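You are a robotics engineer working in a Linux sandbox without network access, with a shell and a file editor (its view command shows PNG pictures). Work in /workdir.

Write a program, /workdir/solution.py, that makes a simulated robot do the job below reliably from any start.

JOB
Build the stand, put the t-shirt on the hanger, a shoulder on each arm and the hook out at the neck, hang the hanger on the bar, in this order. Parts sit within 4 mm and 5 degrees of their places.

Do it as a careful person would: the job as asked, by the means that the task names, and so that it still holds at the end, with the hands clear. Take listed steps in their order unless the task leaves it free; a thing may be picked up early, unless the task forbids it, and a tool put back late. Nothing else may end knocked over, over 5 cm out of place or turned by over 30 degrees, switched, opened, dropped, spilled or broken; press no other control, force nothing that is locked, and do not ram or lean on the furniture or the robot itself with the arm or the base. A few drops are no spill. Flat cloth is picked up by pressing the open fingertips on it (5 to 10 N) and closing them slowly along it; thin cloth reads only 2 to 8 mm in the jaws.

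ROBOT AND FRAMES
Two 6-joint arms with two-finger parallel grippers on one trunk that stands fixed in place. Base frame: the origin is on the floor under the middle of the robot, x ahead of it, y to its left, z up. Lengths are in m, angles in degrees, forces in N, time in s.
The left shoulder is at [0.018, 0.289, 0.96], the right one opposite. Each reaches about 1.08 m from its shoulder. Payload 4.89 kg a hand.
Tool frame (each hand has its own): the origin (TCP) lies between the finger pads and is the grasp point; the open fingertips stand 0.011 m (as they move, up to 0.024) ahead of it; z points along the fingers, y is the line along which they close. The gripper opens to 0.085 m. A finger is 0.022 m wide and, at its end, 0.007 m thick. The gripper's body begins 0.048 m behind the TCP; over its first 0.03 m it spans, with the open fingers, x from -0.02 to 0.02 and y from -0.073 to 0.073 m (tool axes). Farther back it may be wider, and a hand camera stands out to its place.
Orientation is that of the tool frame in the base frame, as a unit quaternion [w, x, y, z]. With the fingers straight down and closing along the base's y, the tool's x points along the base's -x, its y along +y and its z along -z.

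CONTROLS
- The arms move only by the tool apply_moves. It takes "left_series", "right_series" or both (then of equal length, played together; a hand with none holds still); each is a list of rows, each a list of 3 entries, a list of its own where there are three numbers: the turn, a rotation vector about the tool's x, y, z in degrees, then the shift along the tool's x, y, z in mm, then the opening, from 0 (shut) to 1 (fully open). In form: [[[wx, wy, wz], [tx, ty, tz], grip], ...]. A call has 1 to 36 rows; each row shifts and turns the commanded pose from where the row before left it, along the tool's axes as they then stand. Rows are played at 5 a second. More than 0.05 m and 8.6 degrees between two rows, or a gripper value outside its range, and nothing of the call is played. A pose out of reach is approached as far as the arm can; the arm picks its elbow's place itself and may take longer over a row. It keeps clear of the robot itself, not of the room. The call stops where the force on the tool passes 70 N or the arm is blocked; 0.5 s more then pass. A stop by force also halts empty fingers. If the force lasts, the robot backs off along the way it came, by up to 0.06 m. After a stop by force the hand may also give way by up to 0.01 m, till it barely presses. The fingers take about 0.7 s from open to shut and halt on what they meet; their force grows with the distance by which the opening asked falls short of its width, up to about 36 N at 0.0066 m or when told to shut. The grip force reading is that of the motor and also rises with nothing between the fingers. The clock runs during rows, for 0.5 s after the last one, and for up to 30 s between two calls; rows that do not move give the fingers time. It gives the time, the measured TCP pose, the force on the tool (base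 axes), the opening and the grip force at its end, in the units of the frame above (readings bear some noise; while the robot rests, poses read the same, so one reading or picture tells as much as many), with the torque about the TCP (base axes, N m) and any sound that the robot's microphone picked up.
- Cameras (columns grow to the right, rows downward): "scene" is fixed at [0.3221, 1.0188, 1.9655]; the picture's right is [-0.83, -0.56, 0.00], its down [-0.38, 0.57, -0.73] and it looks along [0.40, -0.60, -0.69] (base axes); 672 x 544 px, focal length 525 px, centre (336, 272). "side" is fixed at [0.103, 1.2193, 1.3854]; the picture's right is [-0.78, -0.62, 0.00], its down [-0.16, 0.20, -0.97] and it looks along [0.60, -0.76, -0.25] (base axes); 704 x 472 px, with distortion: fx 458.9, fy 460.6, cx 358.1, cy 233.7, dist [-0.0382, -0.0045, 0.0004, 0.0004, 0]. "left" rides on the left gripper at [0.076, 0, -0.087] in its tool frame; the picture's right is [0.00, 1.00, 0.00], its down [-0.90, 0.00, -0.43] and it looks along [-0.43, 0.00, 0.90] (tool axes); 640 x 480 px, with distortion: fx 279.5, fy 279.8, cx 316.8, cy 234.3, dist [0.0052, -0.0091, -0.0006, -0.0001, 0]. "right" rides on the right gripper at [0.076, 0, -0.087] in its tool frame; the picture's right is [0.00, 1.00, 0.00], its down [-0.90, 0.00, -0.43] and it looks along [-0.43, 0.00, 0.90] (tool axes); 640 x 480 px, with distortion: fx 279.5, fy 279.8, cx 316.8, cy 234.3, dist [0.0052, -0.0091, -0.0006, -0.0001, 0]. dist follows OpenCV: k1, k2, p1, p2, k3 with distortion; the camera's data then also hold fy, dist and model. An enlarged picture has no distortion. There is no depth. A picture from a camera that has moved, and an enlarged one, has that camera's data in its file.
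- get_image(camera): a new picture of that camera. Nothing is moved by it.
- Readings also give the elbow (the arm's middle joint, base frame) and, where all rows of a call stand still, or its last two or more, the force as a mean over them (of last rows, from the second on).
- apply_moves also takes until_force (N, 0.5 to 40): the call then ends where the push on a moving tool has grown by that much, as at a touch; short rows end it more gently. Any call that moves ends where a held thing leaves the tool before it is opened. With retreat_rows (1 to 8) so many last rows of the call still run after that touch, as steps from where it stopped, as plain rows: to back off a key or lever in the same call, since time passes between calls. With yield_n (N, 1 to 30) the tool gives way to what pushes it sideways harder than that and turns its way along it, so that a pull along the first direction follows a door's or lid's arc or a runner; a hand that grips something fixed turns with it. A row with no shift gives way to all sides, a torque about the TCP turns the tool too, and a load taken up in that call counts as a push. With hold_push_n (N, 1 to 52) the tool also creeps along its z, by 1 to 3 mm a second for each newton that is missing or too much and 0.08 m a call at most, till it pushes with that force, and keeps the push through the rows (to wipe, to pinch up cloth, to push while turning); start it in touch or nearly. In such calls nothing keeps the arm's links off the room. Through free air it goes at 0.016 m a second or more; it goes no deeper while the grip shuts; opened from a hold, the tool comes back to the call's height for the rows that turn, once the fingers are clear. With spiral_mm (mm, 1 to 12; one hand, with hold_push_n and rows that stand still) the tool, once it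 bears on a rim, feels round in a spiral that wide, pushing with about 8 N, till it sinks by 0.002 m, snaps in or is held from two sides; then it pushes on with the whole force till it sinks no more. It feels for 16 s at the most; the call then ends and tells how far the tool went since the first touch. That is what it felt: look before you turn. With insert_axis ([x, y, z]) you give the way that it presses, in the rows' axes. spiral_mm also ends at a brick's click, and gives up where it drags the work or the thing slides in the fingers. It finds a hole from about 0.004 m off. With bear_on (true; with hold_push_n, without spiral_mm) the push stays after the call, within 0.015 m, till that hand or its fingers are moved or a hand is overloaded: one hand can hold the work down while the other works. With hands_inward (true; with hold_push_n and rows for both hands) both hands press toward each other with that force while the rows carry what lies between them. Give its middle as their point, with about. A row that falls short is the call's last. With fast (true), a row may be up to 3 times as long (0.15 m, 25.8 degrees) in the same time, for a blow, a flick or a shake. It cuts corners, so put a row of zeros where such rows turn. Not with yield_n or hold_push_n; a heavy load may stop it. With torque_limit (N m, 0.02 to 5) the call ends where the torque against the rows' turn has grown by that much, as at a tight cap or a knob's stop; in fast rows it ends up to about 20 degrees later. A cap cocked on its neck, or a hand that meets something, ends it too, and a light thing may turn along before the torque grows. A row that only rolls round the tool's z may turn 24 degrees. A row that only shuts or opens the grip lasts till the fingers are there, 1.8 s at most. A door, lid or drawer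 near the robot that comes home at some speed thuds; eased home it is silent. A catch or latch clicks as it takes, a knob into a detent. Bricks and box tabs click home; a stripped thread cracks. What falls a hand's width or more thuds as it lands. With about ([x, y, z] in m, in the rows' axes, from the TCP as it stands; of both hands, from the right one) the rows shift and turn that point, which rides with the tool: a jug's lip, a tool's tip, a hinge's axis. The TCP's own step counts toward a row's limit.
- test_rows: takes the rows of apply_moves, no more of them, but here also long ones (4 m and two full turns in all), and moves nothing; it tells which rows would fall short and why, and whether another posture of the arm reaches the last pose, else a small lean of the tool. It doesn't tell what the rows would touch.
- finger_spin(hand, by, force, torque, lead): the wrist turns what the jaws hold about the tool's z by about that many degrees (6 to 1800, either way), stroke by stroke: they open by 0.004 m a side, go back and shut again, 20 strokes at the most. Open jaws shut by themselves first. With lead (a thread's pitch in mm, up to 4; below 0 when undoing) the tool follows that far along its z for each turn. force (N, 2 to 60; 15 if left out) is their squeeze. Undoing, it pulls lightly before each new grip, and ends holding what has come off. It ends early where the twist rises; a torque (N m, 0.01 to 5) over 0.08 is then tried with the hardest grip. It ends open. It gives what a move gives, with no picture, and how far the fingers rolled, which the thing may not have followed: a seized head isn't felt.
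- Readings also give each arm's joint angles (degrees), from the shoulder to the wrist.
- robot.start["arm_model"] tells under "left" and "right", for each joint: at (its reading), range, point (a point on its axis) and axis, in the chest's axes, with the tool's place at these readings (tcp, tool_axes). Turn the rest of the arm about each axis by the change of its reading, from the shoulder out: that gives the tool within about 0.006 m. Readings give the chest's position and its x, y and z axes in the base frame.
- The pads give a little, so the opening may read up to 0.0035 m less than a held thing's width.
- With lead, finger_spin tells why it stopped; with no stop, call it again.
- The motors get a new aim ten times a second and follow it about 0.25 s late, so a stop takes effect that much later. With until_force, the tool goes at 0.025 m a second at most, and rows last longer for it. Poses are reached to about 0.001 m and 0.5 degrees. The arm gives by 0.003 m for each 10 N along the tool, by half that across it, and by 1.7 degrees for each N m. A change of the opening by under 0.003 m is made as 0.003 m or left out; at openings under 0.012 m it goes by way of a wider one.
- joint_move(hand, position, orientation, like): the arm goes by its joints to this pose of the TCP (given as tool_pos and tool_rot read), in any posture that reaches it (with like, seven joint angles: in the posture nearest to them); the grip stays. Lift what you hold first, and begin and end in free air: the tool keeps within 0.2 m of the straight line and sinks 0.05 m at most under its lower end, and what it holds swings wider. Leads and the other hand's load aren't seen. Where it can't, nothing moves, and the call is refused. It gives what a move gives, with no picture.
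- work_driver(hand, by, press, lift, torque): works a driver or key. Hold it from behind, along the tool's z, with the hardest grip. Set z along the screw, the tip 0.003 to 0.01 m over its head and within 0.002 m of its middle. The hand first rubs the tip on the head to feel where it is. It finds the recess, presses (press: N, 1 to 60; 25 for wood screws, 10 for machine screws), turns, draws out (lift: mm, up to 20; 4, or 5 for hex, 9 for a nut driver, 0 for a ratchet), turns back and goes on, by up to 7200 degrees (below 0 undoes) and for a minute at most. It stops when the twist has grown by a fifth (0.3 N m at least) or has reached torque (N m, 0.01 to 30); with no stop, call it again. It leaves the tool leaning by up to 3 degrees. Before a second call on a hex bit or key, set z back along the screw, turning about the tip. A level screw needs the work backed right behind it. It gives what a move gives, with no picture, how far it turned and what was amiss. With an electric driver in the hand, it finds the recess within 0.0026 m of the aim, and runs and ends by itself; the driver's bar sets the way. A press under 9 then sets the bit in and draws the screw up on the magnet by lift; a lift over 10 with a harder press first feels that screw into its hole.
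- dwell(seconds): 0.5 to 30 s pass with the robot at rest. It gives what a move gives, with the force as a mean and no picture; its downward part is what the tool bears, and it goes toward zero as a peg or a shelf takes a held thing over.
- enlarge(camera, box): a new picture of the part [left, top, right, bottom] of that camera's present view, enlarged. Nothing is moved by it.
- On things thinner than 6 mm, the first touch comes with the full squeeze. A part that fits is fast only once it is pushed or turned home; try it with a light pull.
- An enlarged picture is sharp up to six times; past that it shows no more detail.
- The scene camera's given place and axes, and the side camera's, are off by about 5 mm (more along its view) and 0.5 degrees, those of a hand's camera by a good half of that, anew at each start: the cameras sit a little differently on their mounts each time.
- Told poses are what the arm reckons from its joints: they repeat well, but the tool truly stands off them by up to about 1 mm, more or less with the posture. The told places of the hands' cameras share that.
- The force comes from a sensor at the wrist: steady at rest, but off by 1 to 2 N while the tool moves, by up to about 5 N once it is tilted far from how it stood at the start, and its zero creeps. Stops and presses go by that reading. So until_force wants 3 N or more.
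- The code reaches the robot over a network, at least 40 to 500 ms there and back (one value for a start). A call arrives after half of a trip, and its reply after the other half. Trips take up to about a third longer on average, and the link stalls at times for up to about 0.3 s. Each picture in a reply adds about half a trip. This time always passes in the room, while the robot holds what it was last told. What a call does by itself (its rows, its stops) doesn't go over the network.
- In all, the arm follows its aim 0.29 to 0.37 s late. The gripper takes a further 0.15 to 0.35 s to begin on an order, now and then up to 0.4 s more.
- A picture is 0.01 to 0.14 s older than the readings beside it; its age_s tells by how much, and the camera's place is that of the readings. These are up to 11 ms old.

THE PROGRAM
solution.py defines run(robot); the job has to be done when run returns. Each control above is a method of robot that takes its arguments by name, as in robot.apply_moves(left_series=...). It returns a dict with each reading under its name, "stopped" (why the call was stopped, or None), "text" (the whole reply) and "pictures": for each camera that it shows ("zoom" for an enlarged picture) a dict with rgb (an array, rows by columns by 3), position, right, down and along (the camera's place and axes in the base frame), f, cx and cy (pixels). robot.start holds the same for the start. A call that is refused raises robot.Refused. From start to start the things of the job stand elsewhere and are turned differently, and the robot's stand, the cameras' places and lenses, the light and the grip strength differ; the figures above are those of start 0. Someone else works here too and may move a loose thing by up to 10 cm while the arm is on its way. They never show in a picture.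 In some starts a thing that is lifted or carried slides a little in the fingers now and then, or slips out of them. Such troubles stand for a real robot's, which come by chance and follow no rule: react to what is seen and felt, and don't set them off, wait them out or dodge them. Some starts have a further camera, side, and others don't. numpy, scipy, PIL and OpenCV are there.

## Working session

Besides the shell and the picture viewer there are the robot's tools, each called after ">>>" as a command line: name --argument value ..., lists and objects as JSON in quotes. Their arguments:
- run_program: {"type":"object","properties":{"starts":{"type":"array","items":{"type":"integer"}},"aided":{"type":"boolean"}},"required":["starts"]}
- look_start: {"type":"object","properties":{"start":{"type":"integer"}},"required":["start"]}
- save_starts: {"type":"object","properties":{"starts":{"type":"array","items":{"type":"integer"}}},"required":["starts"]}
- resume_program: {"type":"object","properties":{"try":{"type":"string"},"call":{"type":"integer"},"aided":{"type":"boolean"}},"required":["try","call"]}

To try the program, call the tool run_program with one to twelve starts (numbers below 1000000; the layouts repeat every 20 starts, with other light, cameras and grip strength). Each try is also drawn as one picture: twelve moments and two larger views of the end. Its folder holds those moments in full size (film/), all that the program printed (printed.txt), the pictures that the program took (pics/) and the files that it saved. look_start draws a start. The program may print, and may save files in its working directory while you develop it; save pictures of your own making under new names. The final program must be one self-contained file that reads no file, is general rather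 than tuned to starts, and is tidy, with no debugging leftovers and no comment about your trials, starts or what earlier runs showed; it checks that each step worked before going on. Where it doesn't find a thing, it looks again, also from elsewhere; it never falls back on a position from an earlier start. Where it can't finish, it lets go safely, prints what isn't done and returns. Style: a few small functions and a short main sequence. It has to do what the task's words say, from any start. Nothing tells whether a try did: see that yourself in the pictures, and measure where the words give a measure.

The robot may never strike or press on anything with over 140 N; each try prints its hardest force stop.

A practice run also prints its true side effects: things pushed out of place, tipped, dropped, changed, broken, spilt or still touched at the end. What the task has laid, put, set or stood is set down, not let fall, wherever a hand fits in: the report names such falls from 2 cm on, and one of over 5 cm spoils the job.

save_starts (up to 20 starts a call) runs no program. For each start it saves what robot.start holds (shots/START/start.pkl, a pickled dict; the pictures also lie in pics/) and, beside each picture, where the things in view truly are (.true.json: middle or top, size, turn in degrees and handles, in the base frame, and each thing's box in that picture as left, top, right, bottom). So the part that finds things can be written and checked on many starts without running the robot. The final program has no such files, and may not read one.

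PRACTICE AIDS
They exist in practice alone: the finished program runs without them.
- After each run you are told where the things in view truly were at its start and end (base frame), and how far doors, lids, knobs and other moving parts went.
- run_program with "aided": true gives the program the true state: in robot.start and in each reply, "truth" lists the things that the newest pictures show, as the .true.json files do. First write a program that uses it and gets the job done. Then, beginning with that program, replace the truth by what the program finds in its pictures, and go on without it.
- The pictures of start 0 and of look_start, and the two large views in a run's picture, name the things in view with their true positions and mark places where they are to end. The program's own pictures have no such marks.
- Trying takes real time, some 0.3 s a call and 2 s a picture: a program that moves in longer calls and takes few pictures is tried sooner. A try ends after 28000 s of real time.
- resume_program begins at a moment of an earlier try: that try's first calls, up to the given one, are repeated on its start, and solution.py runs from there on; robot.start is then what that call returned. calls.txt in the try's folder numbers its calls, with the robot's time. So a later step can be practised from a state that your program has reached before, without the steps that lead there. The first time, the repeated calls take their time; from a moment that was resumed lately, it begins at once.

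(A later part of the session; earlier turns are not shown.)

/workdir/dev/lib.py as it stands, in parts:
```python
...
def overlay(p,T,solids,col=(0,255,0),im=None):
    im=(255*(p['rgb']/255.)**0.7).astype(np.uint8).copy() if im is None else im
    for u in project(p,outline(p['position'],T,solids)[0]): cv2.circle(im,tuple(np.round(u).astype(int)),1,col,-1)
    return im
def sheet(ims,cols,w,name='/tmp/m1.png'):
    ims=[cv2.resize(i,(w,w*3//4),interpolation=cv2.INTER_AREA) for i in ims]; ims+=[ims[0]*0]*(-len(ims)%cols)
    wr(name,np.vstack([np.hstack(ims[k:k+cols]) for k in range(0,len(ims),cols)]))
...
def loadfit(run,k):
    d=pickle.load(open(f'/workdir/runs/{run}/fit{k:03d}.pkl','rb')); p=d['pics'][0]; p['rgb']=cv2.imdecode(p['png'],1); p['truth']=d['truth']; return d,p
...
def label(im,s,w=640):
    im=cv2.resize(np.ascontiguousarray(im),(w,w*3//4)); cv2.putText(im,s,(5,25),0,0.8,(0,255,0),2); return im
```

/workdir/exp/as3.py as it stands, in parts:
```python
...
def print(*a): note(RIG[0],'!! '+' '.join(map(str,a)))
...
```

>>> run_program --starts '[340,341,342,343,344,345,346,347,348,349,350,351]'

```text
start 340: the program ran to its end; ended at 831 s after 320 calls; force stops 0; side effects: none; picture: runs/038_start340/film.png
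truly, at the start (base frame, m): rail base middle [0.857, 0.092, 0.751], turned -95.0 degrees; steel tube middle [0.738, -0.258, 0.746], turned -75.0 degrees; steel tube middle [0.761, -0.339, 0.746], turned -75.0 degrees; tube joiner middle [0.641, -0.144, 0.758], turned 121.0 degrees; side hook middle [0.751, 0.409, 0.731], turned 107.0 degrees; post head middle [0.58, 0.334, 0.756], turned -23.0 degrees; steel tube middle [0.75, -0.299, 0.746], turned -75.0 degrees; steel tube middle [0.772, -0.38, 0.746], turned -75.0 degrees; tube joiner middle [0.595, -0.09, 0.758], turned 6.0 degrees; side hook middle [0.598, 0.137, 0.731], turned -121.0 degrees; post head middle [0.575, 0.261, 0.756], turned 61.0 degrees; top bar middle [0.783, -0.42, 0.746], turned 15.0 degrees; end knob middle [0.626, 0.056, 0.732], turned 62.0 degrees; end knob middle [0.639, 0.269, 0.732], turned 76.0 degrees; t-shirt middle [0.629, 0.54, 0.755], its own corners (two of the hem, then the upper outer ends) [[0.596, 0.523, 0.734], [0.562, 0.552, 0.721], [0.607, 0.495, 0.721], [0.542, 0.607, 0.721]], the middle of its top edge [0.671, 0.555, 0.722], 15% lying open; hanger middle [0.955, 0.56, 0.742], turned -83.0 degrees
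truly, at the end (base frame, m): rail base middle [0.857, 0.092, 0.751], turned -95.0 degrees; steel tube middle [0.876, 0.291, 0.899], turned 91.0 degrees; steel tube middle [0.876, 0.292, 1.24], turned -8.0 degrees; tube joiner middle [0.837, -0.107, 1.07], turned 117.0 degrees; side hook middle [0.835, -0.133, 1.118], turned -94.0 degrees; post head middle [0.699, 0.009, 0.733], turned -55.0 degrees; steel tube middle [0.838, -0.107, 0.899], turned -78.0 degrees; steel tube middle [0.837, -0.108, 1.24], turned -78.0 degrees; tube joiner middle [0.876, 0.291, 1.07], turned 41.0 degrees; side hook middle [0.878, 0.317, 1.117], turned 86.0 degrees; post head middle [0.876, 0.293, 1.409], turned 69.0 degrees; top bar middle [0.783, -0.419, 0.746], turned 15.0 degrees; end knob middle [0.626, 0.056, 0.732], turned 62.0 degrees; end knob middle [0.639, 0.269, 0.732], turned 76.0 degrees; t-shirt middle [0.629, 0.54, 0.755], its own corners (two of the hem, then the upper outer ends) [[0.596, 0.523, 0.734], [0.562, 0.552, 0.721], [0.607, 0.495, 0.721], [0.542, 0.607, 0.721]], the middle of its top edge [0.671, 0.555, 0.722], 15% lying open; hanger middle [0.955, 0.56, 0.742], turned -83.0 degrees

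start 341: the program ran to its end; ended at 847 s after 310 calls; force stops 0; side effects: none; picture: runs/038_start341/film.png
truly, at the start (base frame, m): rail base middle [0.846, -0.191, 0.751], turned -90.0 degrees; steel tube middle [0.82, -0.505, 0.746], turned -100.0 degrees; steel tube middle [0.805, -0.588, 0.746], turned -100.0 degrees; tube joiner middle [0.551, -0.188, 0.758], turned -159.0 degrees; side hook middle [0.736, 0.078, 0.731], turned 166.0 degrees; post head middle [0.603, -0.012, 0.756], turned -25.0 degrees; steel tube middle [0.812, -0.547, 0.746], turned -100.0 degrees; steel tube middle [0.797, -0.629, 0.746], turned -100.0 degrees; tube joiner middle [0.631, -0.283, 0.758], turned 46.0 degrees; side hook middle [0.606, -0.069, 0.731], turned -164.0 degrees; post head middle [0.571, -0.258, 0.756], turned 177.0 degrees; top bar middle [0.79, -0.671, 0.746], turned -10.0 degrees; end knob middle [0.754, 0.193, 0.732], turned -142.0 degrees; end knob middle [0.625, -0.143, 0.732], turned 176.0 degrees; t-shirt middle [0.629, 0.29, 0.755], its own corners (two of the hem, then the upper outer ends) [[0.596, 0.273, 0.734], [0.562, 0.302, 0.721], [0.607, 0.245, 0.721], [0.542, 0.357, 0.721]], the middle of its top edge [0.671, 0.305, 0.722], 15% lying open; hanger middle [0.984, 0.307, 0.742], turned -97.0 degrees
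truly, at the end (base frame, m): rail base middle [0.846, -0.191, 0.751], turned -90.0 degrees; steel tube middle [0.847, 0.01, 0.899], turned -42.0 degrees; steel tube middle [0.847, 0.011, 1.24], turned -29.0 degrees; tube joiner middle [0.847, 0.01, 1.07], turned -139.0 degrees; side hook middle [0.845, -0.416, 1.118], turned -91.0 degrees; post head middle [0.603, -0.012, 0.756], turned -25.0 degrees; steel tube middle [0.845, -0.391, 0.899], turned -99.0 degrees; steel tube middle [0.845, -0.391, 1.24], turned -99.0 degrees; tube joiner middle [0.845, -0.391, 1.07], turned 34.0 degrees; side hook middle [0.845, 0.036, 1.118], turned 95.0 degrees; post head middle [0.639, 0.053, 0.733], turned -123.0 degrees; top bar middle [0.789, -0.669, 0.746], turned -11.0 degrees; end knob middle [0.754, 0.193, 0.732], turned -142.0 degrees; end knob middle [0.625, -0.143, 0.732], turned 176.0 degrees; t-shirt middle [0.629, 0.29, 0.755], its own corners (two of the hem, then the upper outer ends) [[0.596, 0.273, 0.734], [0.562, 0.302, 0.721], [0.607, 0.245, 0.721], [0.542, 0.357, 0.721]], the middle of its top edge [0.671, 0.305, 0.722], 15% lying open; hanger middle [0.984, 0.307, 0.742], turned -97.0 degrees

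start 342: the program ran to its end; ended at 1154 s after 444 calls; force stops 4, the hardest at 120 N; side effects: none; picture: runs/038_start342/film.png
truly, at the start (base frame, m): rail base middle [0.882, -0.073, 0.751], turned -90.0 degrees; steel tube middle [0.805, -0.381, 0.746], turned -87.0 degrees; steel tube middle [0.809, -0.465, 0.746], turned -87.0 degrees; tube joiner middle [0.645, 0.21, 0.758], turned -97.0 degrees; side hook middle [0.748, 0.222, 0.731], turned 15.0 degrees; post head middle [0.697, -0.27, 0.756], turned 82.0 degrees; steel tube middle [0.807, -0.423, 0.746], turned -87.0 degrees; steel tube middle [0.811, -0.507, 0.746], turned -87.0 degrees; tube joiner middle [0.678, -0.11, 0.758], turned -131.0 degrees; side hook middle [0.686, -0.001, 0.731], turned -130.0 degrees; post head middle [0.703, -0.16, 0.756], turned 147.0 degrees; top bar middle [0.814, -0.548, 0.746], turned 3.0 degrees; end knob middle [0.597, 0.116, 0.732], turned -60.0 degrees; end knob middle [0.824, 0.264, 0.732], turned 96.0 degrees; t-shirt middle [0.729, 0.39, 0.755], its own corners (two of the hem, then the upper outer ends) [[0.696, 0.373, 0.734], [0.662, 0.402, 0.721], [0.707, 0.345, 0.721], [0.642, 0.457, 0.721]], the middle of its top edge [0.771, 0.405, 0.722], 15% lying open; hanger middle [1.046, 0.401, 0.742], turned -88.0 degrees
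truly, at the end (base frame, m): rail base middle [0.882, -0.073, 0.751], turned -90.0 degrees; steel tube middle [0.88, 0.127, 0.899], turned -34.0 degrees; steel tube middle [0.88, 0.127, 1.24], turned -21.0 degrees; tube joiner middle [0.88, 0.127, 1.07], turned -95.0 degrees; side hook middle [0.883, -0.299, 1.117], turned -88.0 degrees; post head middle [0.88, 0.126, 1.409], turned 121.0 degrees; steel tube middle [0.883, -0.273, 0.899], turned -91.0 degrees; steel tube middle [0.882, -0.274, 1.24], turned -91.0 degrees; tube joiner middle [0.883, -0.273, 1.07], turned -147.0 degrees; side hook middle [0.88, 0.152, 1.118], turned 92.0 degrees; post head middle [0.881, -0.274, 1.409], turned 127.0 degrees; top bar middle [0.88, -0.074, 1.424], turned 90.0 degrees; end knob middle [0.881, -0.274, 1.448], turned -171.0 degrees; end knob middle [0.88, 0.126, 1.448], turned 162.0 degrees; t-shirt middle [0.879, -0.077, 1.069], its own corners (two of the hem, then the upper outer ends) [[0.739, -0.097, 0.77], [1.03, -0.064, 0.797], [1.12, -0.085, 1.184], [0.641, -0.073, 1.126]], the middle of its top edge [0.863, -0.072, 1.315], 12% lying open; hanger middle [0.886, -0.077, 1.339], turned -178.0 degrees

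start 343: the program ran to its end; ended at 710 s after 309 calls; force stops 0; side effects: none; picture: runs/038_start343/film.png
truly, at the start (base frame, m): rail base middle [0.856, 0.036, 0.751], turned -79.0 degrees; steel tube middle [0.825, -0.268, 0.746], turned -99.0 degrees; steel tube middle [0.812, -0.351, 0.746], turned -99.0 degrees; tube joiner middle [0.606, -0.311, 0.758], turned 42.0 degrees; side hook middle [0.599, 0.352, 0.731], turned 38.0 degrees; post head middle [0.652, -0.025, 0.756], turned 159.0 degrees; steel tube middle [0.819, -0.31, 0.746], turned -99.0 degrees; steel tube middle [0.806, -0.393, 0.746], turned -99.0 degrees; tube joiner middle [0.615, -0.198, 0.758], turned 77.0 degrees; side hook middle [0.618, 0.165, 0.731], turned -11.0 degrees; post head middle [0.595, 0.042, 0.756], turned -31.0 degrees; top bar middle [0.8, -0.434, 0.746], turned -9.0 degrees; end knob middle [0.589, -0.108, 0.732], turned -118.0 degrees; end knob middle [0.762, 0.325, 0.732], turned -164.0 degrees; t-shirt middle [0.679, 0.49, 0.755], its own corners (two of the hem, then the upper outer ends) [[0.646, 0.473, 0.734], [0.612, 0.502, 0.721], [0.657, 0.445, 0.721], [0.592, 0.557, 0.721]], the middle of its top edge [0.721, 0.505, 0.722], 15% lying open; hanger middle [0.987, 0.521, 0.742], turned -107.0 degrees
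truly, at the end (base frame, m): rail base middle [0.856, 0.036, 0.751], turned -79.0 degrees; steel tube middle [0.819, 0.232, 0.899], turned 85.0 degrees; steel tube middle [0.82, 0.233, 1.24], turned -15.0 degrees; tube joiner middle [0.892, -0.161, 1.07], turned 47.0 degrees; side hook middle [0.897, -0.186, 1.118], turned -80.0 degrees; post head middle [0.7, -0.008, 0.732], turned -124.0 degrees; steel tube middle [0.892, -0.161, 0.899], turned -82.0 degrees; steel tube middle [0.892, -0.162, 1.24], turned -84.0 degrees; tube joiner middle [0.819, 0.233, 1.07], turned 111.0 degrees; side hook middle [0.816, 0.257, 1.118], turned 99.0 degrees; post head middle [0.595, 0.042, 0.756], turned -31.0 degrees; top bar middle [0.8, -0.434, 0.746], turned -9.0 degrees; end knob middle [0.589, -0.108, 0.732], turned -118.0 degrees; end knob middle [0.762, 0.325, 0.732], turned -164.0 degrees; t-shirt middle [0.679, 0.49, 0.755], its own corners (two of the hem, then the upper outer ends) [[0.646, 0.473, 0.734], [0.612, 0.502, 0.721], [0.657, 0.445, 0.721], [0.592, 0.557, 0.721]], the middle of its top edge [0.721, 0.505, 0.722], 15% lying open; hanger middle [0.987, 0.521, 0.742], turned -107.0 degrees

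start 344: the program ran to its end; ended at 1280 s after 478 calls; force stops 0; side effects: none; picture: runs/038_start344/film.png
truly, at the start (base frame, m): rail base middle [0.903, 0.053, 0.751], turned -89.0 degrees; steel tube middle [0.798, -0.306, 0.746], turned -73.0 degrees; steel tube middle [0.823, -0.387, 0.746], turned -73.0 degrees; tube joiner middle [0.692, 0.142, 0.758], turned -144.0 degrees; side hook middle [0.766, 0.363, 0.731], turned -19.0 degrees; post head middle [0.738, 0.077, 0.756], turned 136.0 degrees; steel tube middle [0.811, -0.346, 0.746], turned -73.0 degrees; steel tube middle [0.835, -0.427, 0.746], turned -73.0 degrees; tube joiner middle [0.628, -0.214, 0.758], turned 175.0 degrees; side hook middle [0.702, 0.224, 0.731], turned -145.0 degrees; post head middle [0.597, 0.065, 0.756], turned -86.0 degrees; top bar middle [0.847, -0.467, 0.746], turned 17.0 degrees; end knob middle [0.613, 0.303, 0.732], turned -159.0 degrees; end knob middle [0.607, 0.23, 0.732], turned 34.0 degrees; t-shirt middle [0.679, 0.49, 0.755], its own corners (two of the hem, then the upper outer ends) [[0.646, 0.473, 0.734], [0.612, 0.502, 0.721], [0.657, 0.445, 0.721], [0.592, 0.557, 0.721]], the middle of its top edge [0.721, 0.505, 0.722], 15% lying open; hanger middle [1.018, 0.514, 0.742], turned -68.0 degrees
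truly, at the end (base frame, m): rail base middle [0.903, 0.053, 0.751], turned -89.0 degrees; steel tube middle [0.901, 0.253, 0.899], turned -26.0 degrees; steel tube middle [0.901, 0.253, 1.24], turned -11.0 degrees; tube joiner middle [0.901, 0.253, 1.07], turned -129.0 degrees; side hook middle [0.902, 0.278, 1.117], turned 90.0 degrees; post head middle [0.903, -0.147, 1.409], turned 110.0 degrees; steel tube middle [0.905, -0.147, 0.899], turned -80.0 degrees; steel tube middle [0.904, -0.147, 1.24], turned -82.0 degrees; tube joiner middle [0.905, -0.147, 1.07], turned 176.0 degrees; side hook middle [0.905, -0.173, 1.117], turned -90.0 degrees; post head middle [0.901, 0.253, 1.409], turned -67.0 degrees; top bar middle [0.902, 0.052, 1.424], turned 90.0 degrees; end knob middle [0.9, 0.253, 1.448], turned 169.0 degrees; end knob middle [0.903, -0.147, 1.448], turned -162.0 degrees; t-shirt middle [0.903, 0.052, 1.068], its own corners (two of the hem, then the upper outer ends) [[0.775, -0.026, 0.773], [1.045, 0.133, 0.789], [1.095, 0.189, 1.172], [0.689, -0.027, 1.133]], the middle of its top edge [0.89, 0.052, 1.315], 11% lying open; hanger middle [0.901, 0.052, 1.339], turned -153.0 degrees

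start 345: the program ran to its end; ended at 1387 s after 489 calls; force stops 0; side effects: none; picture: runs/038_start345/film.png
truly, at the start (base frame, m): rail base middle [0.908, -0.017, 0.751], turned -83.0 degrees; steel tube middle [0.872, -0.32, 0.746], turned -98.0 degrees; steel tube middle [0.861, -0.403, 0.746], turned -98.0 degrees; tube joiner middle [0.694, 0.034, 0.758], turned 9.0 degrees; side hook middle [0.615, 0.236, 0.731], turned -180.0 degrees; post head middle [0.614, -0.2, 0.756], turned 49.0 degrees; steel tube middle [0.867, -0.361, 0.746], turned -98.0 degrees; steel tube middle [0.856, -0.444, 0.746], turned -98.0 degrees; tube joiner middle [0.613, -0.261, 0.758], turned -115.0 degrees; side hook middle [0.623, 0.055, 0.731], turned -76.0 degrees; post head middle [0.714, -0.09, 0.756], turned 58.0 degrees; top bar middle [0.85, -0.486, 0.746], turned -8.0 degrees; end knob middle [0.699, -0.149, 0.732], turned -68.0 degrees; end knob middle [0.773, 0.318, 0.732], turned 126.0 degrees; t-shirt middle [0.679, 0.44, 0.755], its own corners (two of the hem, then the upper outer ends) [[0.646, 0.423, 0.734], [0.612, 0.452, 0.721], [0.657, 0.395, 0.721], [0.592, 0.507, 0.721]], the middle of its top edge [0.721, 0.455, 0.722], 15% lying open; hanger middle [0.959, 0.437, 0.742], turned -82.0 degrees
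truly, at the end (base frame, m): rail base middle [0.908, -0.017, 0.751], turned -83.0 degrees; steel tube middle [0.885, 0.182, 0.899], turned -29.0 degrees; steel tube middle [0.885, 0.183, 1.24], turned -20.0 degrees; tube joiner middle [0.885, 0.182, 1.07], turned 24.0 degrees; side hook middle [0.935, -0.24, 1.117], turned -83.0 degrees; post head middle [0.885, 0.183, 1.409], turned 81.0 degrees; steel tube middle [0.932, -0.215, 0.899], turned -89.0 degrees; steel tube middle [0.932, -0.215, 1.24], turned -89.0 degrees; tube joiner middle [0.932, -0.215, 1.07], turned -119.0 degrees; side hook middle [0.882, 0.207, 1.117], turned 97.0 degrees; post head middle [0.932, -0.215, 1.409], turned 36.0 degrees; top bar middle [0.909, -0.016, 1.424], turned 97.0 degrees; end knob middle [0.932, -0.215, 1.448], turned -170.0 degrees; end knob middle [0.885, 0.183, 1.448], turned 164.0 degrees; t-shirt middle [0.908, -0.016, 1.067], its own corners (two of the hem, then the upper outer ends) [[0.749, -0.055, 0.783], [1.057, 0.018, 0.779], [1.123, 0.064, 1.145], [0.694, -0.046, 1.155]], the middle of its top edge [0.914, -0.008, 1.314], 10% lying open; hanger middle [0.911, -0.014, 1.339], turned -168.0 degrees

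start 346: the program ran to its end; ended at 876 s after 345 calls; force stops 0; side effects: cr bar is still touched; picture: runs/038_start346/film.png
truly, at the start (base frame, m): rail base middle [0.947, -0.068, 0.751], turned -85.0 degrees; steel tube middle [0.824, -0.35, 0.746], turned -92.0 degrees; steel tube middle [0.82, -0.433, 0.746], turned -92.0 degrees; tube joiner middle [0.763, -0.196, 0.758], turned 134.0 degrees; side hook middle [0.676, 0.257, 0.731], turned -161.0 degrees; post head middle [0.666, -0.204, 0.756], turned 33.0 degrees; steel tube middle [0.822, -0.391, 0.746], turned -92.0 degrees; steel tube middle [0.819, -0.475, 0.746], turned -92.0 degrees; tube joiner middle [0.695, -0.109, 0.758], turned 95.0 degrees; side hook middle [0.73, 0.014, 0.731], turned -164.0 degrees; post head middle [0.61, 0.024, 0.756], turned 55.0 degrees; top bar middle [0.817, -0.517, 0.746], turned -2.0 degrees; end knob middle [0.83, 0.294, 0.732], turned 112.0 degrees; end knob middle [0.679, 0.164, 0.732], turned -95.0 degrees; t-shirt middle [0.729, 0.39, 0.755], its own corners (two of the hem, then the upper outer ends) [[0.696, 0.373, 0.734], [0.662, 0.402, 0.721], [0.707, 0.345, 0.721], [0.642, 0.457, 0.721]], the middle of its top edge [0.771, 0.405, 0.722], 15% lying open; hanger middle [1.007, 0.406, 0.742], turned -90.0 degrees
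truly, at the end (base frame, m): rail base middle [0.948, -0.068, 0.751], turned -85.0 degrees; steel tube middle [0.929, 0.131, 0.899], turned -31.0 degrees; steel tube middle [0.929, 0.132, 1.24], turned -19.0 degrees; tube joiner middle [0.966, -0.268, 1.07], turned 117.0 degrees; side hook middle [0.968, -0.293, 1.117], turned -85.0 degrees; post head middle [0.929, 0.132, 1.409], turned 66.0 degrees; steel tube middle [0.966, -0.267, 0.899], turned -91.0 degrees; steel tube middle [0.966, -0.269, 1.24], turned -91.0 degrees; tube joiner middle [0.929, 0.131, 1.07], turned 112.0 degrees; side hook middle [0.926, 0.157, 1.117], turned 98.0 degrees; post head middle [0.966, -0.27, 1.409], turned 31.0 degrees; top bar middle [0.638, 0.289, 1.298], turned -85.0 degrees; end knob middle [0.83, 0.294, 0.732], turned 112.0 degrees; end knob middle [0.673, 0.164, 0.732], turned -167.0 degrees; t-shirt middle [0.729, 0.39, 0.755], its own corners (two of the hem, then the upper outer ends) [[0.696, 0.373, 0.734], [0.662, 0.402, 0.721], [0.707, 0.345, 0.721], [0.642, 0.457, 0.721]], the middle of its top edge [0.771, 0.405, 0.722], 15% lying open; hanger middle [1.007, 0.406, 0.742], turned -90.0 degrees

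start 347: the program ran to its end; ended at 1513 s after 662 calls; force stops 0; side effects: cr joiner2 on the floor; picture: runs/038_start347/film.png
truly, at the start (base frame, m): rail base middle [0.906, -0.087, 0.751], turned -91.0 degrees; steel tube middle [0.848, -0.406, 0.746], turned -72.0 degrees; steel tube middle [0.875, -0.486, 0.746], turned -72.0 degrees; tube joiner middle [0.691, -0.111, 0.758], turned 82.0 degrees; side hook middle [0.691, 0.234, 0.731], turned 100.0 degrees; post head middle [0.629, 0.164, 0.756], turned 148.0 degrees; steel tube middle [0.861, -0.446, 0.746], turned -72.0 degrees; steel tube middle [0.888, -0.525, 0.746], turned -72.0 degrees; tube joiner middle [0.634, -0.219, 0.758], turned 113.0 degrees; side hook middle [0.686, 0.077, 0.731], turned -143.0 degrees; post head middle [0.677, 0.006, 0.756], turned 97.0 degrees; top bar middle [0.901, -0.565, 0.746], turned 18.0 degrees; end knob middle [0.826, 0.212, 0.732], turned 62.0 degrees; end knob middle [0.635, -0.288, 0.732], turned -77.0 degrees; t-shirt middle [0.729, 0.39, 0.755], its own corners (two of the hem, then the upper outer ends) [[0.696, 0.373, 0.734], [0.662, 0.402, 0.721], [0.707, 0.345, 0.721], [0.642, 0.457, 0.721]], the middle of its top edge [0.771, 0.405, 0.722], 15% lying open; hanger middle [0.991, 0.378, 0.742], turned -88.0 degrees
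truly, at the end (base frame, m): rail base middle [0.906, -0.087, 0.751], turned -91.0 degrees; steel tube middle [0.91, 0.113, 0.899], turned -33.0 degrees; steel tube middle [0.874, -0.485, 0.746], turned -72.0 degrees; tube joiner middle [0.911, 0.113, 1.07], turned 98.0 degrees; side hook middle [0.691, 0.234, 0.731], turned 100.0 degrees; post head middle [0.629, 0.164, 0.756], turned 148.0 degrees; steel tube middle [0.902, -0.287, 0.899], turned -93.0 degrees; steel tube middle [0.888, -0.525, 0.746], turned -72.0 degrees; tube joiner middle [0.245, -0.364, 0.012], turned 45.0 degrees; side hook middle [0.686, 0.077, 0.731], turned -143.0 degrees; post head middle [0.677, 0.006, 0.756], turned 97.0 degrees; top bar middle [0.901, -0.565, 0.746], turned 18.0 degrees; end knob middle [0.826, 0.212, 0.732], turned 62.0 degrees; end knob middle [0.635, -0.288, 0.732], turned -77.0 degrees; t-shirt middle [0.729, 0.39, 0.755], its own corners (two of the hem, then the upper outer ends) [[0.696, 0.373, 0.734], [0.662, 0.402, 0.721], [0.707, 0.345, 0.721], [0.642, 0.457, 0.721]], the middle of its top edge [0.771, 0.405, 0.722], 15% lying open; hanger middle [0.991, 0.378, 0.742], turned -88.0 degrees

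start 348: the program ran to its end; ended at 1427 s after 555 calls; force stops 0; side effects: none; picture: runs/038_start348/film.png
truly, at the start (base frame, m): rail base middle [0.899, -0.039, 0.751], turned -92.0 degrees; steel tube middle [0.849, -0.319, 0.746], turned -97.0 degrees; steel tube middle [0.839, -0.402, 0.746], turned -97.0 degrees; tube joiner middle [0.58, -0.116, 0.758], turned -146.0 degrees; side hook middle [0.777, 0.262, 0.731], turned 169.0 degrees; post head middle [0.672, -0.109, 0.756], turned -125.0 degrees; steel tube middle [0.844, -0.361, 0.746], turned -97.0 degrees; steel tube middle [0.834, -0.444, 0.746], turned -97.0 degrees; tube joiner middle [0.592, -0.259, 0.758], turned 116.0 degrees; side hook middle [0.665, 0.106, 0.731], turned -63.0 degrees; post head middle [0.643, -0.234, 0.756], turned -7.0 degrees; top bar middle [0.829, -0.486, 0.746], turned -7.0 degrees; end knob middle [0.785, 0.353, 0.732], turned 167.0 degrees; end knob middle [0.674, 0.238, 0.732], turned -50.0 degrees; t-shirt middle [0.679, 0.44, 0.755], its own corners (two of the hem, then the upper outer ends) [[0.646, 0.423, 0.734], [0.612, 0.452, 0.721], [0.657, 0.395, 0.721], [0.592, 0.507, 0.721]], the middle of its top edge [0.721, 0.455, 0.722], 15% lying open; hanger middle [0.974, 0.439, 0.742], turned -93.0 degrees
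truly, at the end (base frame, m): rail base middle [0.899, -0.039, 0.751], turned -92.0 degrees; steel tube middle [0.904, 0.161, 0.899], turned -30.0 degrees; steel tube middle [0.904, 0.161, 1.24], turned -18.0 degrees; tube joiner middle [0.905, 0.161, 1.07], turned -116.0 degrees; side hook middle [0.892, -0.265, 1.118], turned -92.0 degrees; post head middle [0.891, -0.24, 1.409], turned -143.0 degrees; steel tube middle [0.893, -0.239, 0.899], turned -87.0 degrees; steel tube middle [0.892, -0.24, 1.24], turned -87.0 degrees; tube joiner middle [0.893, -0.24, 1.07], turned 112.0 degrees; side hook middle [0.907, 0.186, 1.117], turned 85.0 degrees; post head middle [0.903, 0.161, 1.409], turned 29.0 degrees; top bar middle [0.897, -0.04, 1.424], turned 88.0 degrees; end knob middle [0.891, -0.24, 1.448], turned -142.0 degrees; end knob middle [0.903, 0.161, 1.448], turned 162.0 degrees; t-shirt middle [0.898, -0.041, 1.068], its own corners (two of the hem, then the upper outer ends) [[0.732, -0.069, 0.786], [1.048, -0.008, 0.783], [1.119, 0.017, 1.145], [0.676, -0.041, 1.158]], the middle of its top edge [0.905, -0.032, 1.316], 11% lying open; hanger middle [0.897, -0.038, 1.339], turned -175.0 degrees

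start 349: the program ran to its end; ended at 1180 s after 504 calls; force stops 0; side effects: none; picture: runs/038_start349/film.png
truly, at the start (base frame, m): rail base middle [0.915, -0.058, 0.751], turned -87.0 degrees; steel tube middle [0.836, -0.399, 0.746], turned -99.0 degrees; steel tube middle [0.822, -0.482, 0.746], turned -99.0 degrees; tube joiner middle [0.628, -0.267, 0.758], turned -98.0 degrees; side hook middle [0.639, 0.267, 0.731], turned -156.0 degrees; post head middle [0.633, 0.117, 0.756], turned -66.0 degrees; steel tube middle [0.829, -0.441, 0.746], turned -99.0 degrees; steel tube middle [0.816, -0.524, 0.746], turned -99.0 degrees; tube joiner middle [0.624, -0.132, 0.758], turned -156.0 degrees; side hook middle [0.717, 0.074, 0.731], turned 11.0 degrees; post head middle [0.615, -0.041, 0.756], turned -31.0 degrees; top bar middle [0.809, -0.565, 0.746], turned -9.0 degrees; end knob middle [0.694, -0.057, 0.732], turned -77.0 degrees; end knob middle [0.699, -0.193, 0.732], turned 98.0 degrees; t-shirt middle [0.729, 0.39, 0.755], its own corners (two of the hem, then the upper outer ends) [[0.696, 0.373, 0.734], [0.662, 0.402, 0.721], [0.707, 0.345, 0.721], [0.642, 0.457, 0.721]], the middle of its top edge [0.771, 0.405, 0.722], 15% lying open; hanger middle [0.994, 0.387, 0.742], turned -105.0 degrees
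truly, at the end (base frame, m): rail base middle [0.915, -0.058, 0.751], turned -87.0 degrees; steel tube middle [0.904, 0.142, 0.899], turned -31.0 degrees; steel tube middle [0.905, 0.142, 1.24], turned -20.0 degrees; tube joiner middle [0.925, -0.258, 1.07], turned -103.0 degrees; side hook middle [0.928, -0.283, 1.117], turned -85.0 degrees; post head middle [0.924, -0.258, 1.409], turned -103.0 degrees; steel tube middle [0.925, -0.258, 0.899], turned -92.0 degrees; steel tube middle [0.925, -0.258, 1.24], turned -92.0 degrees; tube joiner middle [0.905, 0.142, 1.07], turned -129.0 degrees; side hook middle [0.904, 0.167, 1.118], turned 92.0 degrees; post head middle [0.905, 0.142, 1.409], turned -12.0 degrees; top bar middle [0.915, -0.058, 1.424], turned 93.0 degrees; end knob middle [0.905, 0.142, 1.448], turned 164.0 degrees; end knob middle [0.924, -0.258, 1.448], turned -175.0 degrees; t-shirt middle [0.915, -0.058, 1.068], its own corners (two of the hem, then the upper outer ends) [[0.752, -0.104, 0.784], [1.073, -0.014, 0.784], [1.131, 0.018, 1.15], [0.696, -0.07, 1.156]], the middle of its top edge [0.918, -0.051, 1.316], 11% lying open; hanger middle [0.913, -0.057, 1.339], turned -169.0 degrees

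start 350: the program ran to its end; ended at 1143 s after 477 calls; force stops 0; side effects: none; picture: runs/038_start350/film.png
truly, at the start (base frame, m): rail base middle [0.913, -0.038, 0.751], turned -94.0 degrees; steel tube middle [0.789, -0.389, 0.746], turned -86.0 degrees; steel tube middle [0.796, -0.473, 0.746], turned -86.0 degrees; tube joiner middle [0.566, -0.222, 0.758], turned -100.0 degrees; side hook middle [0.654, 0.189, 0.731], turned 110.0 degrees; post head middle [0.604, -0.005, 0.756], turned -42.0 degrees; steel tube middle [0.792, -0.431, 0.746], turned -86.0 degrees; steel tube middle [0.799, -0.515, 0.746], turned -86.0 degrees; tube joiner middle [0.672, -0.149, 0.758], turned 15.0 degrees; side hook middle [0.722, 0.036, 0.731], turned -66.0 degrees; post head middle [0.649, -0.308, 0.756], turned 75.0 degrees; top bar middle [0.802, -0.556, 0.746], turned 4.0 degrees; end knob middle [0.735, 0.206, 0.732], turned 78.0 degrees; end knob middle [0.621, 0.059, 0.732], turned -176.0 degrees; t-shirt middle [0.679, 0.39, 0.755], its own corners (two of the hem, then the upper outer ends) [[0.646, 0.373, 0.734], [0.612, 0.402, 0.721], [0.657, 0.345, 0.721], [0.592, 0.457, 0.721]], the middle of its top edge [0.721, 0.405, 0.722], 15% lying open; hanger middle [0.997, 0.413, 0.742], turned -96.0 degrees
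truly, at the end (base frame, m): rail base middle [0.913, -0.038, 0.751], turned -94.0 degrees; steel tube middle [0.928, 0.161, 0.899], turned -30.0 degrees; steel tube middle [0.929, 0.161, 1.24], turned -17.0 degrees; tube joiner middle [0.898, -0.238, 1.07], turned -100.0 degrees; side hook middle [0.896, -0.263, 1.117], turned -95.0 degrees; post head middle [0.9, -0.238, 1.409], turned -57.0 degrees; steel tube middle [0.898, -0.238, 0.899], turned -88.0 degrees; steel tube middle [0.899, -0.238, 1.24], turned -89.0 degrees; tube joiner middle [0.928, 0.161, 1.07], turned 42.0 degrees; side hook middle [0.931, 0.186, 1.117], turned 85.0 degrees; post head middle [0.931, 0.161, 1.409], turned 111.0 degrees; top bar middle [0.916, -0.039, 1.424], turned 86.0 degrees; end knob middle [0.931, 0.161, 1.448], turned 168.0 degrees; end knob middle [0.901, -0.238, 1.448], turned -170.0 degrees; t-shirt middle [0.913, -0.039, 1.067], its own corners (two of the hem, then the upper outer ends) [[0.749, -0.047, 0.778], [1.07, -0.034, 0.785], [1.146, -0.002, 1.157], [0.689, -0.028, 1.143]], the middle of its top edge [0.911, -0.034, 1.315], 10% lying open; hanger middle [0.915, -0.039, 1.339], turned -178.0 degrees

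start 351: the program ran to its end; ended at 1298 s after 516 calls; force stops 0; side effects: none; picture: runs/038_start351/film.png
truly, at the start (base frame, m): rail base middle [0.901, -0.022, 0.751], turned -84.0 degrees; steel tube middle [0.722, -0.319, 0.746], turned -95.0 degrees; steel tube middle [0.714, -0.403, 0.746], turned -95.0 degrees; tube joiner middle [0.579, -0.046, 0.758], turned 108.0 degrees; side hook middle [0.661, 0.289, 0.731], turned -171.0 degrees; post head middle [0.693, 0.211, 0.756], turned 38.0 degrees; steel tube middle [0.718, -0.361, 0.746], turned -95.0 degrees; steel tube middle [0.71, -0.445, 0.746], turned -95.0 degrees; tube joiner middle [0.602, -0.229, 0.758], turned 92.0 degrees; side hook middle [0.688, 0.061, 0.731], turned 152.0 degrees; post head middle [0.602, 0.065, 0.756], turned 39.0 degrees; top bar middle [0.706, -0.486, 0.746], turned -5.0 degrees; end knob middle [0.708, -0.043, 0.732], turned -41.0 degrees; end knob middle [0.599, -0.147, 0.732], turned -152.0 degrees; t-shirt middle [0.679, 0.44, 0.755], its own corners (two of the hem, then the upper outer ends) [[0.646, 0.423, 0.734], [0.612, 0.452, 0.721], [0.657, 0.395, 0.721], [0.592, 0.507, 0.721]], the middle of its top edge [0.721, 0.455, 0.722], 15% lying open; hanger middle [0.92, 0.479, 0.742], turned -98.0 degrees
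truly, at the end (base frame, m): rail base middle [0.901, -0.022, 0.751], turned -84.0 degrees; steel tube middle [0.879, 0.177, 0.899], turned 82.0 degrees; steel tube middle [0.881, 0.177, 1.24], turned -17.0 degrees; tube joiner middle [0.879, 0.177, 1.07], turned 133.0 degrees; side hook middle [0.927, -0.247, 1.118], turned -84.0 degrees; post head middle [0.925, -0.221, 1.409], turned -3.0 degrees; steel tube middle [0.923, -0.221, 0.899], turned -88.0 degrees; steel tube middle [0.924, -0.221, 1.24], turned -89.0 degrees; tube joiner middle [0.923, -0.221, 1.07], turned 82.0 degrees; side hook middle [0.876, 0.202, 1.118], turned 97.0 degrees; post head middle [0.882, 0.177, 1.409], turned 51.0 degrees; top bar middle [0.904, -0.022, 1.424], turned 96.0 degrees; end knob middle [0.926, -0.221, 1.448], turned -169.0 degrees; end knob middle [0.882, 0.177, 1.448], turned 162.0 degrees; t-shirt middle [0.902, -0.022, 1.068], its own corners (two of the hem, then the upper outer ends) [[0.746, -0.069, 0.786], [1.045, 0.014, 0.778], [1.127, 0.065, 1.145], [0.663, -0.053, 1.168]], the middle of its top edge [0.911, -0.014, 1.315], 11% lying open; hanger middle [0.903, -0.022, 1.339], turned -166.0 degrees
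```

```bash
cd /workdir; for r in runs/038_start*; do echo "== $r"; grep -E '!!|stop' $r/log.txt | cut -c11-200; done
```

```text
== runs/038_start340
t=686.1] !! the head is not seen where it should be; trying again #78:63 68 64 71 63 21 64 27
t=700.7] !! the head is not seen where it should be; trying again #86:63 71 62 73 64 21 65 28
t=731.2] !! the head is not seen where it should be; trying again #94:63 68 62 72 65 23 66 28
t=775.9] !! the head is not seen where it should be; trying again #102:64 69 65 72 63 25 63 28
t=790.3] !! the head is not seen where it should be; trying again #110:64 69 64 72 62 22 62 27
t=804.4] !! the head is not seen where it should be; not done: build the stand, put the shirt on the hanger, hang the hanger on the bar, set the loaded stand true #118:65 67 65 71 63 19 63 2
== runs/038_start341
t=526.8] !! the left hand missed the hook; trying again 
t=691.5] !! the head is not seen where it should be; trying again #71:75 57 76 63 62 22 62 30
t=707.0] !! the head is not seen where it should be; trying again #79:74 62 77 68 63 18 63 26
t=741.7] !! the head is not seen where it should be; trying again #87:74 60 76 66 62 23 62 28
t=786.9] !! the head is not seen where it should be; trying again #95:75 62 76 67 59 21 59 28
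t=802.5] !! the head is not seen where it should be; trying again #103:76 55 77 63 57 20 58 28
t=817.5] !! the head is not seen where it should be; not done: build the stand, put the shirt on the hanger, hang the hanger on the bar, set the loaded stand true #111:76 54 78 63 58 20 59 2
== runs/038_start342
t=829.3]    stop stopped in row 24 (left hand): the force on the tool changed by as much as was asked; the commanded pose now l ['heard: snap'] 
t=886.5]    stop stopped in row 22 (right hand): the force on the tool changed by as much as was asked; the commanded pose now  ['heard: snap'] 
t=1056.2]    stop stopped in row 19 (left hand): the force on the tool passed its limit at 78 N (the readings are from after the [] 
t=1057.7]    stop stopped in row 2 (left hand): the force on the tool passed its limit at 90 N (the readings are from after the  [] 
t=1059.1]    stop stopped in row 2 (left hand): the force on the tool passed its limit at 92 N (the readings are from after the  [] 
t=1061.2]    stop stopped in row 4 (left hand): the force on the tool passed its limit at 120 N (the readings are from after the [] 
t=1153.2] !! the job is done 
== runs/038_start343
t=337.9] !! the right hand missed the hook; trying again 
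t=573.2] !! the head is not seen where it should be; trying again #70:78 50 79 53 66 25 65 25
t=586.6] !! the head is not seen where it should be; trying again #78:79 59 78 64 64 26 63 27
t=616.0] !! the head is not seen where it should be; trying again #86:78 49 79 56 62 26 62 27
t=658.4] !! the head is not seen where it should be; trying again #94:75 58 78 64 58 26 59 27
t=671.9] !! the head is not seen where it should be; trying again #102:79 48 72 58 60 23 61 26
t=685.3] !! the head is not seen where it should be; not done: build the stand, put the shirt on the hanger, hang the hanger on the bar, set the loaded stand true #110:77 52 78 59 60 26 60 2
== runs/038_start344
t=725.8] !! the head is not seen where it should be; trying again #77:69 66 70 70 67 28 67 28
t=891.4]    stop stopped in row 23 (left hand): the force on the tool changed by as much as was asked; the commanded pose now l ['heard: snap'] 
t=959.0]    stop stopped in row 24 (right hand): the force on the tool changed by as much as was asked; the commanded pose now  ['heard: snap'] 
t=1156.8]    stop stopped in row 20 (right hand): the held thing left the tool; the commanded pose is now the measured one [] 
t=1279.6] !! the job is done 
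== runs/038_start345
t=945.2]    stop stopped in row 23 (left hand): the force on the tool changed by as much as was asked; the commanded pose now l ['heard: snap'] 
t=1010.0]    stop stopped in row 22 (right hand): the force on the tool changed by as much as was asked; the commanded pose now  ['heard: snap'] 
t=1386.2] !! the job is done 
== runs/038_start346
t=791.1] !! the part does not go in; trying again 
t=856.7] !! the left hand cannot reach [0.92 0.16 1.49]; trying again 
t=869.7] !! no room to set the bar down; trying again 
t=869.7] !! no room to set the bar down; trying again 
t=869.7] !! no room to set the bar down; trying again 
t=869.7] !! no room to set the bar down; not done: build the stand, put the shirt on the hanger, hang the hanger on the bar, set the loaded stand true 
== runs/038_start347
t=210.3]    stop stopped in row 5 (right hand): the held thing left the tool; the commanded pose is now the measured one [] #28:93
t=210.3] !! the joiner slipped; trying again 
t=213.1]    stop None ['heard: thud'] 
t=472.5] !! no joiner is to be had; trying again 
t=742.4] !! no joiner is to be had; trying again 
t=997.8] !! no joiner is to be had; trying again 
t=1249.1] !! no joiner is to be had; trying again 
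t=1497.4] !! no joiner is to be had; not done: build the stand, put the shirt on the hanger, hang the hanger on the bar, set the loaded stand true 
== runs/038_start348
t=797.6]    stop stopped in row 23 (left hand): the force on the tool changed by as much as was asked; the commanded pose now l ['heard: snap'] 
t=878.5]    stop stopped in row 23 (right hand): the force on the tool changed by as much as was asked; the commanded pose now  ['heard: snap'] 
t=1426.6] !! the job is done 
== runs/038_start349
t=764.9]    stop stopped in row 23 (left hand): the force on the tool changed by as much as was asked; the commanded pose now l ['heard: snap'] 
t=827.3]    stop None ['heard: snap'] #133:67 68 home z 1.4264 F [-1.8  1.   7.7]
t=848.3] !! the right knob did not click 
t=1179.6] !! the job is done 
== runs/038_start350
t=765.4]    stop stopped in row 24 (left hand): the force on the tool changed by as much as was asked; the commanded pose now l ['heard: snap'] 
t=816.4]    stop stopped in row 23 (right hand): the force on the tool changed by as much as was asked; the commanded pose now  ['heard: snap'] 
t=1142.7] !! the job is done 
== runs/038_start351
t=838.6] !! the part does not go in; trying again 
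t=863.3]    stop stopped in row 22 (left hand): the force on the tool changed by as much as was asked; the commanded pose now l ['heard: snap'] 
t=924.0]    stop stopped in row 21 (right hand): the force on the tool changed by as much as was asked; the commanded pose now  ['heard: snap'] 
t=1297.4] !! the job is done 
```

```bash
cd /workdir && cat dev/lib.py | head -80; cat /tmp/kn.py; sed -n '/def outline/,$p' src/f_see.py
```

```text
import glob
for f in sorted(glob.glob('/workdir/src/[a-y]_*.py')): exec(compile(open(f).read(),f,'exec'))
import json, pickle, os, sys, time
np.set_printoptions(precision=4,suppress=True,linewidth=180)
def loadpic(path):
    p=json.load(open(path[:-4]+'.json')); p={k:(np.array(v) if isinstance(v,list) else v) for k,v in p.items()}
    p['rgb']=cv2.imread(path)[...,::-1].copy(); return p
def wr(name,im,gamma=1):
    im=np.asarray(im)
    if im.dtype==bool: im=im*255
    if gamma!=1: im=255*(im/255.)**gamma
    im=np.clip(im,0,255).astype(np.uint8)
    cv2.imwrite(name,im[...,::-1] if im.ndim==3 else im)
def ortho(pic,centre,size,z,px=0.0005,yaw=0):
    """top view: image up = +x (rotated by yaw), image left = +y"""
    nx,ny=int(size[0]/px),int(size[1]/px)
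    i,j=np.mgrid[:nx,:ny]
    P=np.array([centre[0],centre[1],z])+((nx/2-i)*px)[...,None]*heading(yaw)+((ny/2-j)*px)[...,None]*heading(yaw+90)
    uv=project(pic,P).astype(np.float32)
    return cv2.remap(pic['rgb'],uv[...,0],uv[...,1],cv2.INTER_CUBIC)
def loadrun(path,hand=None):
    p=json.load(open(path[:-4]+'.json')); tr=p.pop('truth'); p={k:(np.array(v) if isinstance(v,list) else v) for k,v in p.items()}
    p['rgb']=cv2.imread(path)[...,::-1].copy(); p['truth']=tr
    k=int(np.argmin([np.linalg.norm(placed(T,LENS)-p['position']) for T in p['tools']])); p['tool']=p['tools'][k]; p['hand']=HANDS[k]
    p['clear']=clear_of(p,carried(p['tool'],np.vstack([HAND_BALLS[[2,5,6,7]],finger_balls(p.get('gaps',[0.085]*2)[k])]))); return p
def tr(p,name): return [t for t in p['truth'] if t['name']==name]
NAMES={'joiner':'tube joiner','hook':'side hook','head':'post head','knob':'end knob','tube':'steel tube','bar':'top bar'}
def alltruth(pics):
    return list({(t['name'],tuple(t['centre'])):t for p in pics for t in p['truth']}.values())
def overlay(p,T,solids,col=(0,255,0),im=None):
    im=(255*(p['rgb']/255.)**0.7).astype(np.uint8).copy() if im is None else im
    for u in project(p,outline(p['position'],T,solids)[0]): cv2.circle(im,tuple(np.round(u).astype(int)),1,col,-1)
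    return im
def sheet(ims,cols,w,name='/tmp/m1.png'):
    ims=[cv2.resize(i,(w,w*3//4),interpolation=cv2.INTER_AREA) for i in ims]; ims+=[ims[0]*0]*(-len(ims)%cols)
    wr(name,np.vstack([np.hstack(ims[k:k+cols]) for k in range(0,len(ims),cols)]))
def loadraw(path,gap=0.085):
    """a picture from a run's pics/ folder"""
    p=loadpic(path); y=p['right']; z=unit(0.903*p['along']-0.43*p['down']); R=np.column_stack([np.cross(y,z),y,z]); p['tool']=frame(p['position']-R@LENS,R)
    p['clear']=clear_of(p,carried(p['tool'],np.vstack([HAND_BALLS[[2,5,6,7]],finger_balls(gap)]))); return p
def loadfit(run,k):
    d=pickle.load(open(f'/workdir/runs/{run}/fit{k:03d}.pkl','rb')); p=d['pics'][0]; p['rgb']=cv2.imdecode(p['png'],1); p['truth']=d['truth']; return d,p
def piclist(run):
    """(time, path) of the pictures of a run"""
    ts=[float(l.split()[1]) for l in open(f'/workdir/runs/{run}/calls.txt') if l.split()[3] in('get_image','enlarge')]
    fs=sorted((f for f in glob.glob(f'/workdir/runs/{run}/pics/*.png') if not f.split('/')[-1].startswith('000')),key=lambda f:int(f.split('/')[-1].split('_')[0]))
    assert len(ts)==len(fs),(len(ts),len(fs))
    return list(zip(ts,fs))
def picat(run,t): return min(piclist(run),key=lambda x:abs(x[0]-t))[1]
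def label(im,s,w=640):
    im=cv2.resize(np.ascontiguousarray(im),(w,w*3//4)); cv2.putText(im,s,(5,25),0,0.8,(0,255,0),2); return im
exec(open('dev/lib.py').read())
ims=[]
for run in sys.argv[1:]:
  for path in sorted(glob.glob(f'runs/{run}/fit*.pkl')):
    k=int(path[-7:-4]); d=pickle.load(open(path,'rb')); s=d['solids']
    if len(d['shifts'])!=2 or abs(np.linalg.norm(d['shifts'][0])-0.004)>1e-6 or s[0][2]!=0.0104: continue
    d,p=loadfit(run,k); m,_=loadfit(run,k-4)
    t=[(t['centre'],t['tilt']) for t in d['truth'] if t['name']=='end knob' and t['centre'][2]>1.47]
    print(run[-3:],k,d['R'][:3,3],d['R'][:2,2].round(3),round(d['score'],2),'pin',m['R'][:3,3],round(m['score'],2),t)
    im=overlay(p,d['R'],s); im=overlay(p,m['R'],m['solids'],(255,0,0),im)
    c=project(p,d['R'][:3,3]-0.012*Z); s=p['f']*0.055/np.linalg.norm(p['position']-d['R'][:3,3])
    im=cv2.getRectSubPix(im,(int(2*s),int(1.5*s)),tuple(map(float,c))); im=cv2.resize(im,(400,300)); cv2.putText(im,f'{run[-3:]} {k}',(3,15),0,0.5,(255,255,0)); ims.append(im)
sheet(ims[:16],4,400)
def outline(eye, T, rims):
    """Points on the edges that cylinders' sides and second ends show to a camera, and the edges' directions there."""
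    points, directions = [], []
    for a, b, r in rims:
        a, b = placed(T, [a, b])
        axis, length = unit(b - a), np.linalg.norm(b - a)
        out = spokes(axis, 36)
        shown = ((out @ (eye - b) > 0) & (length > 0.001) | (axis @ (eye - b) > 0)) & (r > 0.003)
        line = np.linspace(a, b, min(int(length / 0.002), 22))
        side = r * unit(np.cross(axis, eye - a))
        points += [b + r * out[shown], line + side, line - side]
        directions += [np.cross(axis, out[shown]), np.tile(axis, (2 * len(line), 1))]
    return np.vstack(points), np.vstack(directions)


def edge_scores(pic, pixels, along, blur):
    """For rows of outline points, the share that lie on an edge of their own direction."""
    image = cv2.GaussianBlur(np.sqrt(pic['rgb'].astype(np.float32) + 4), (0, 0), blur)
    du, dv = (sample(cv2.Sobel(image, -1, *d) * blur / 8, pixels) for d in ((1, 0), (0, 1)))
    across, askew = (np.linalg.norm(du * a[:, None] + dv * b[:, None], axis=-1) for a, b in ((along[:, 1], -along[:, 0]), along.T))
    edge = np.maximum(across - 1.5 * askew, 0)
    return (edge / (edge + 0.08)).mean(-1)


def lattice(counts, steps):
    return np.stack(np.meshgrid(*(np.arange(-n, n + 1) * s for n, s in zip(counts, steps)), indexing='ij'), -1)


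def edge_fit(pic, T, solids, shifts, turns=(), trust=0.01):
    """Moves a model within +-shifts and +-turns (rotation vectors) till it lies on the picture's edges.

    Returns the share of its outline that found an edge, and the pose."""
    ranges = np.array([np.r_[s, 0, 0, 0] for s in shifts] + [np.r_[0, 0, 0, np.radians(t)] for t in turns])
    points, directions = outline(pic['position'], T, solids)
    along = project(pic, points + 0.001 * directions) - project(pic, points)
    along /= np.linalg.norm(along, axis=1, keepdims=True)

    def seen(tries):
        motions = tries.reshape(-1, len(ranges)) @ ranges
        return project(pic, (points - T[:3, 3]) @ Rotation.from_rotvec(-motions[:, 3:]).as_matrix() + T[:3, 3] + motions[:, None, :3])

    def rate(tries):
        away = (tries[..., :len(shifts)] ** 2).sum(-1)
        return edge_scores(pic, seen(tries), along, max(0.6 * step, 1.5)).reshape(away.shape) - trust * away / (away + 0.1)

    moves = seen(np.eye(len(ranges)) / 10) - project(pic, points)
    spans = 10 * np.abs(moves[..., 0] * along[:, 1] - moves[..., 1] * along[:, 0]).max(1)
    spans = np.clip(spans, 0.1, 600)
    step = next(s for s in np.arange(3, 999, 0.5) if np.prod(2 * (spans // s) + 1) < 9000)
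    tries = lattice(spans // step, step / spans)
    scores = rate(tries)
    peaks = scores == ndimage.maximum_filter(scores, 3)
    best = tries[peaks][np.argsort(-scores[peaks])[:8]]
    while step > 0.4:
        step *= 0.7
        tries = best[:, None] + lattice([1] * len(spans), np.minimum(step / spans, 0.5)).reshape(-1, len(spans))
        scores = rate(tries)
        best = tries[np.arange(len(best)), scores.argmax(1)]
    motion = best[scores.max(1).argmax()] @ ranges
    return scores.max(), frame(T[:3, 3] + motion[:3], Rotation.from_rotvec(motion[3:]).as_matrix() @ T[:3, :3])
```

```bash
cd /workdir && cat > /tmp/hd.py <<'E'
exec(open('dev/lib.py').read())
ims=[]
for run,k in (('038_start340',84),('038_start340',85),('038_start341',77),('038_start341',78),('038_start343',76),('038_start343',77),('038_start344',83),('038_start344',84)):
    d,p=loadfit(run,k)
    im=overlay(p,d['T'],d['solids'],(255,0,0)); im=overlay(p,d['R'],d['solids'],im=im)
    ims.append(label(im,f"{run[-3:]} {k} {d['score']:.2f}"))
    print(run,k,p['position'],p['along'],d['R'][:3,3],d['T'][:3,3])
sheet(ims,4,450)
E
python3 /tmp/hd.py
```

```text
038_start340 84 [ 0.7557 -0.1403  1.3851] [0.8332 0.3428 0.4339] [ 0.8374 -0.1063  1.4444] [ 0.8374 -0.1065  1.4445]
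038_start340 85 [0.6644 0.1379 1.4669] [ 0.5655 -0.8137 -0.1345] [ 0.8362 -0.1074  1.445 ] [ 0.8374 -0.1065  1.4445]
038_start341 77 [0.7679 0.0507 1.3806] [ 0.801  -0.4211  0.4255] [0.8478 0.0087 1.4426] [0.8475 0.0091 1.4432]
038_start341 78 [ 0.7155 -0.2547  1.4649] [ 0.443   0.8873 -0.1284] [0.8471 0.0094 1.4439] [0.8475 0.0091 1.4432]
038_start343 76 [0.7302 0.2537 1.3794] [ 0.8775 -0.2179  0.4273] [0.8202 0.232  1.4417] [0.82  0.232 1.442]
038_start343 77 [ 0.6869 -0.0397  1.4623] [0.4434 0.892  0.0873] [0.82   0.232  1.4421] [0.82  0.232 1.442]
038_start344 83 [ 0.8178 -0.1741  1.3844] [0.8599 0.2792 0.4274] [ 0.904  -0.1475  1.4431] [ 0.9039 -0.1475  1.4431]
038_start344 84 [0.735  0.0942 1.4652] [ 0.5658 -0.8193  0.0933] [ 0.9038 -0.1476  1.4432] [ 0.9039 -0.1475  1.4431]
```

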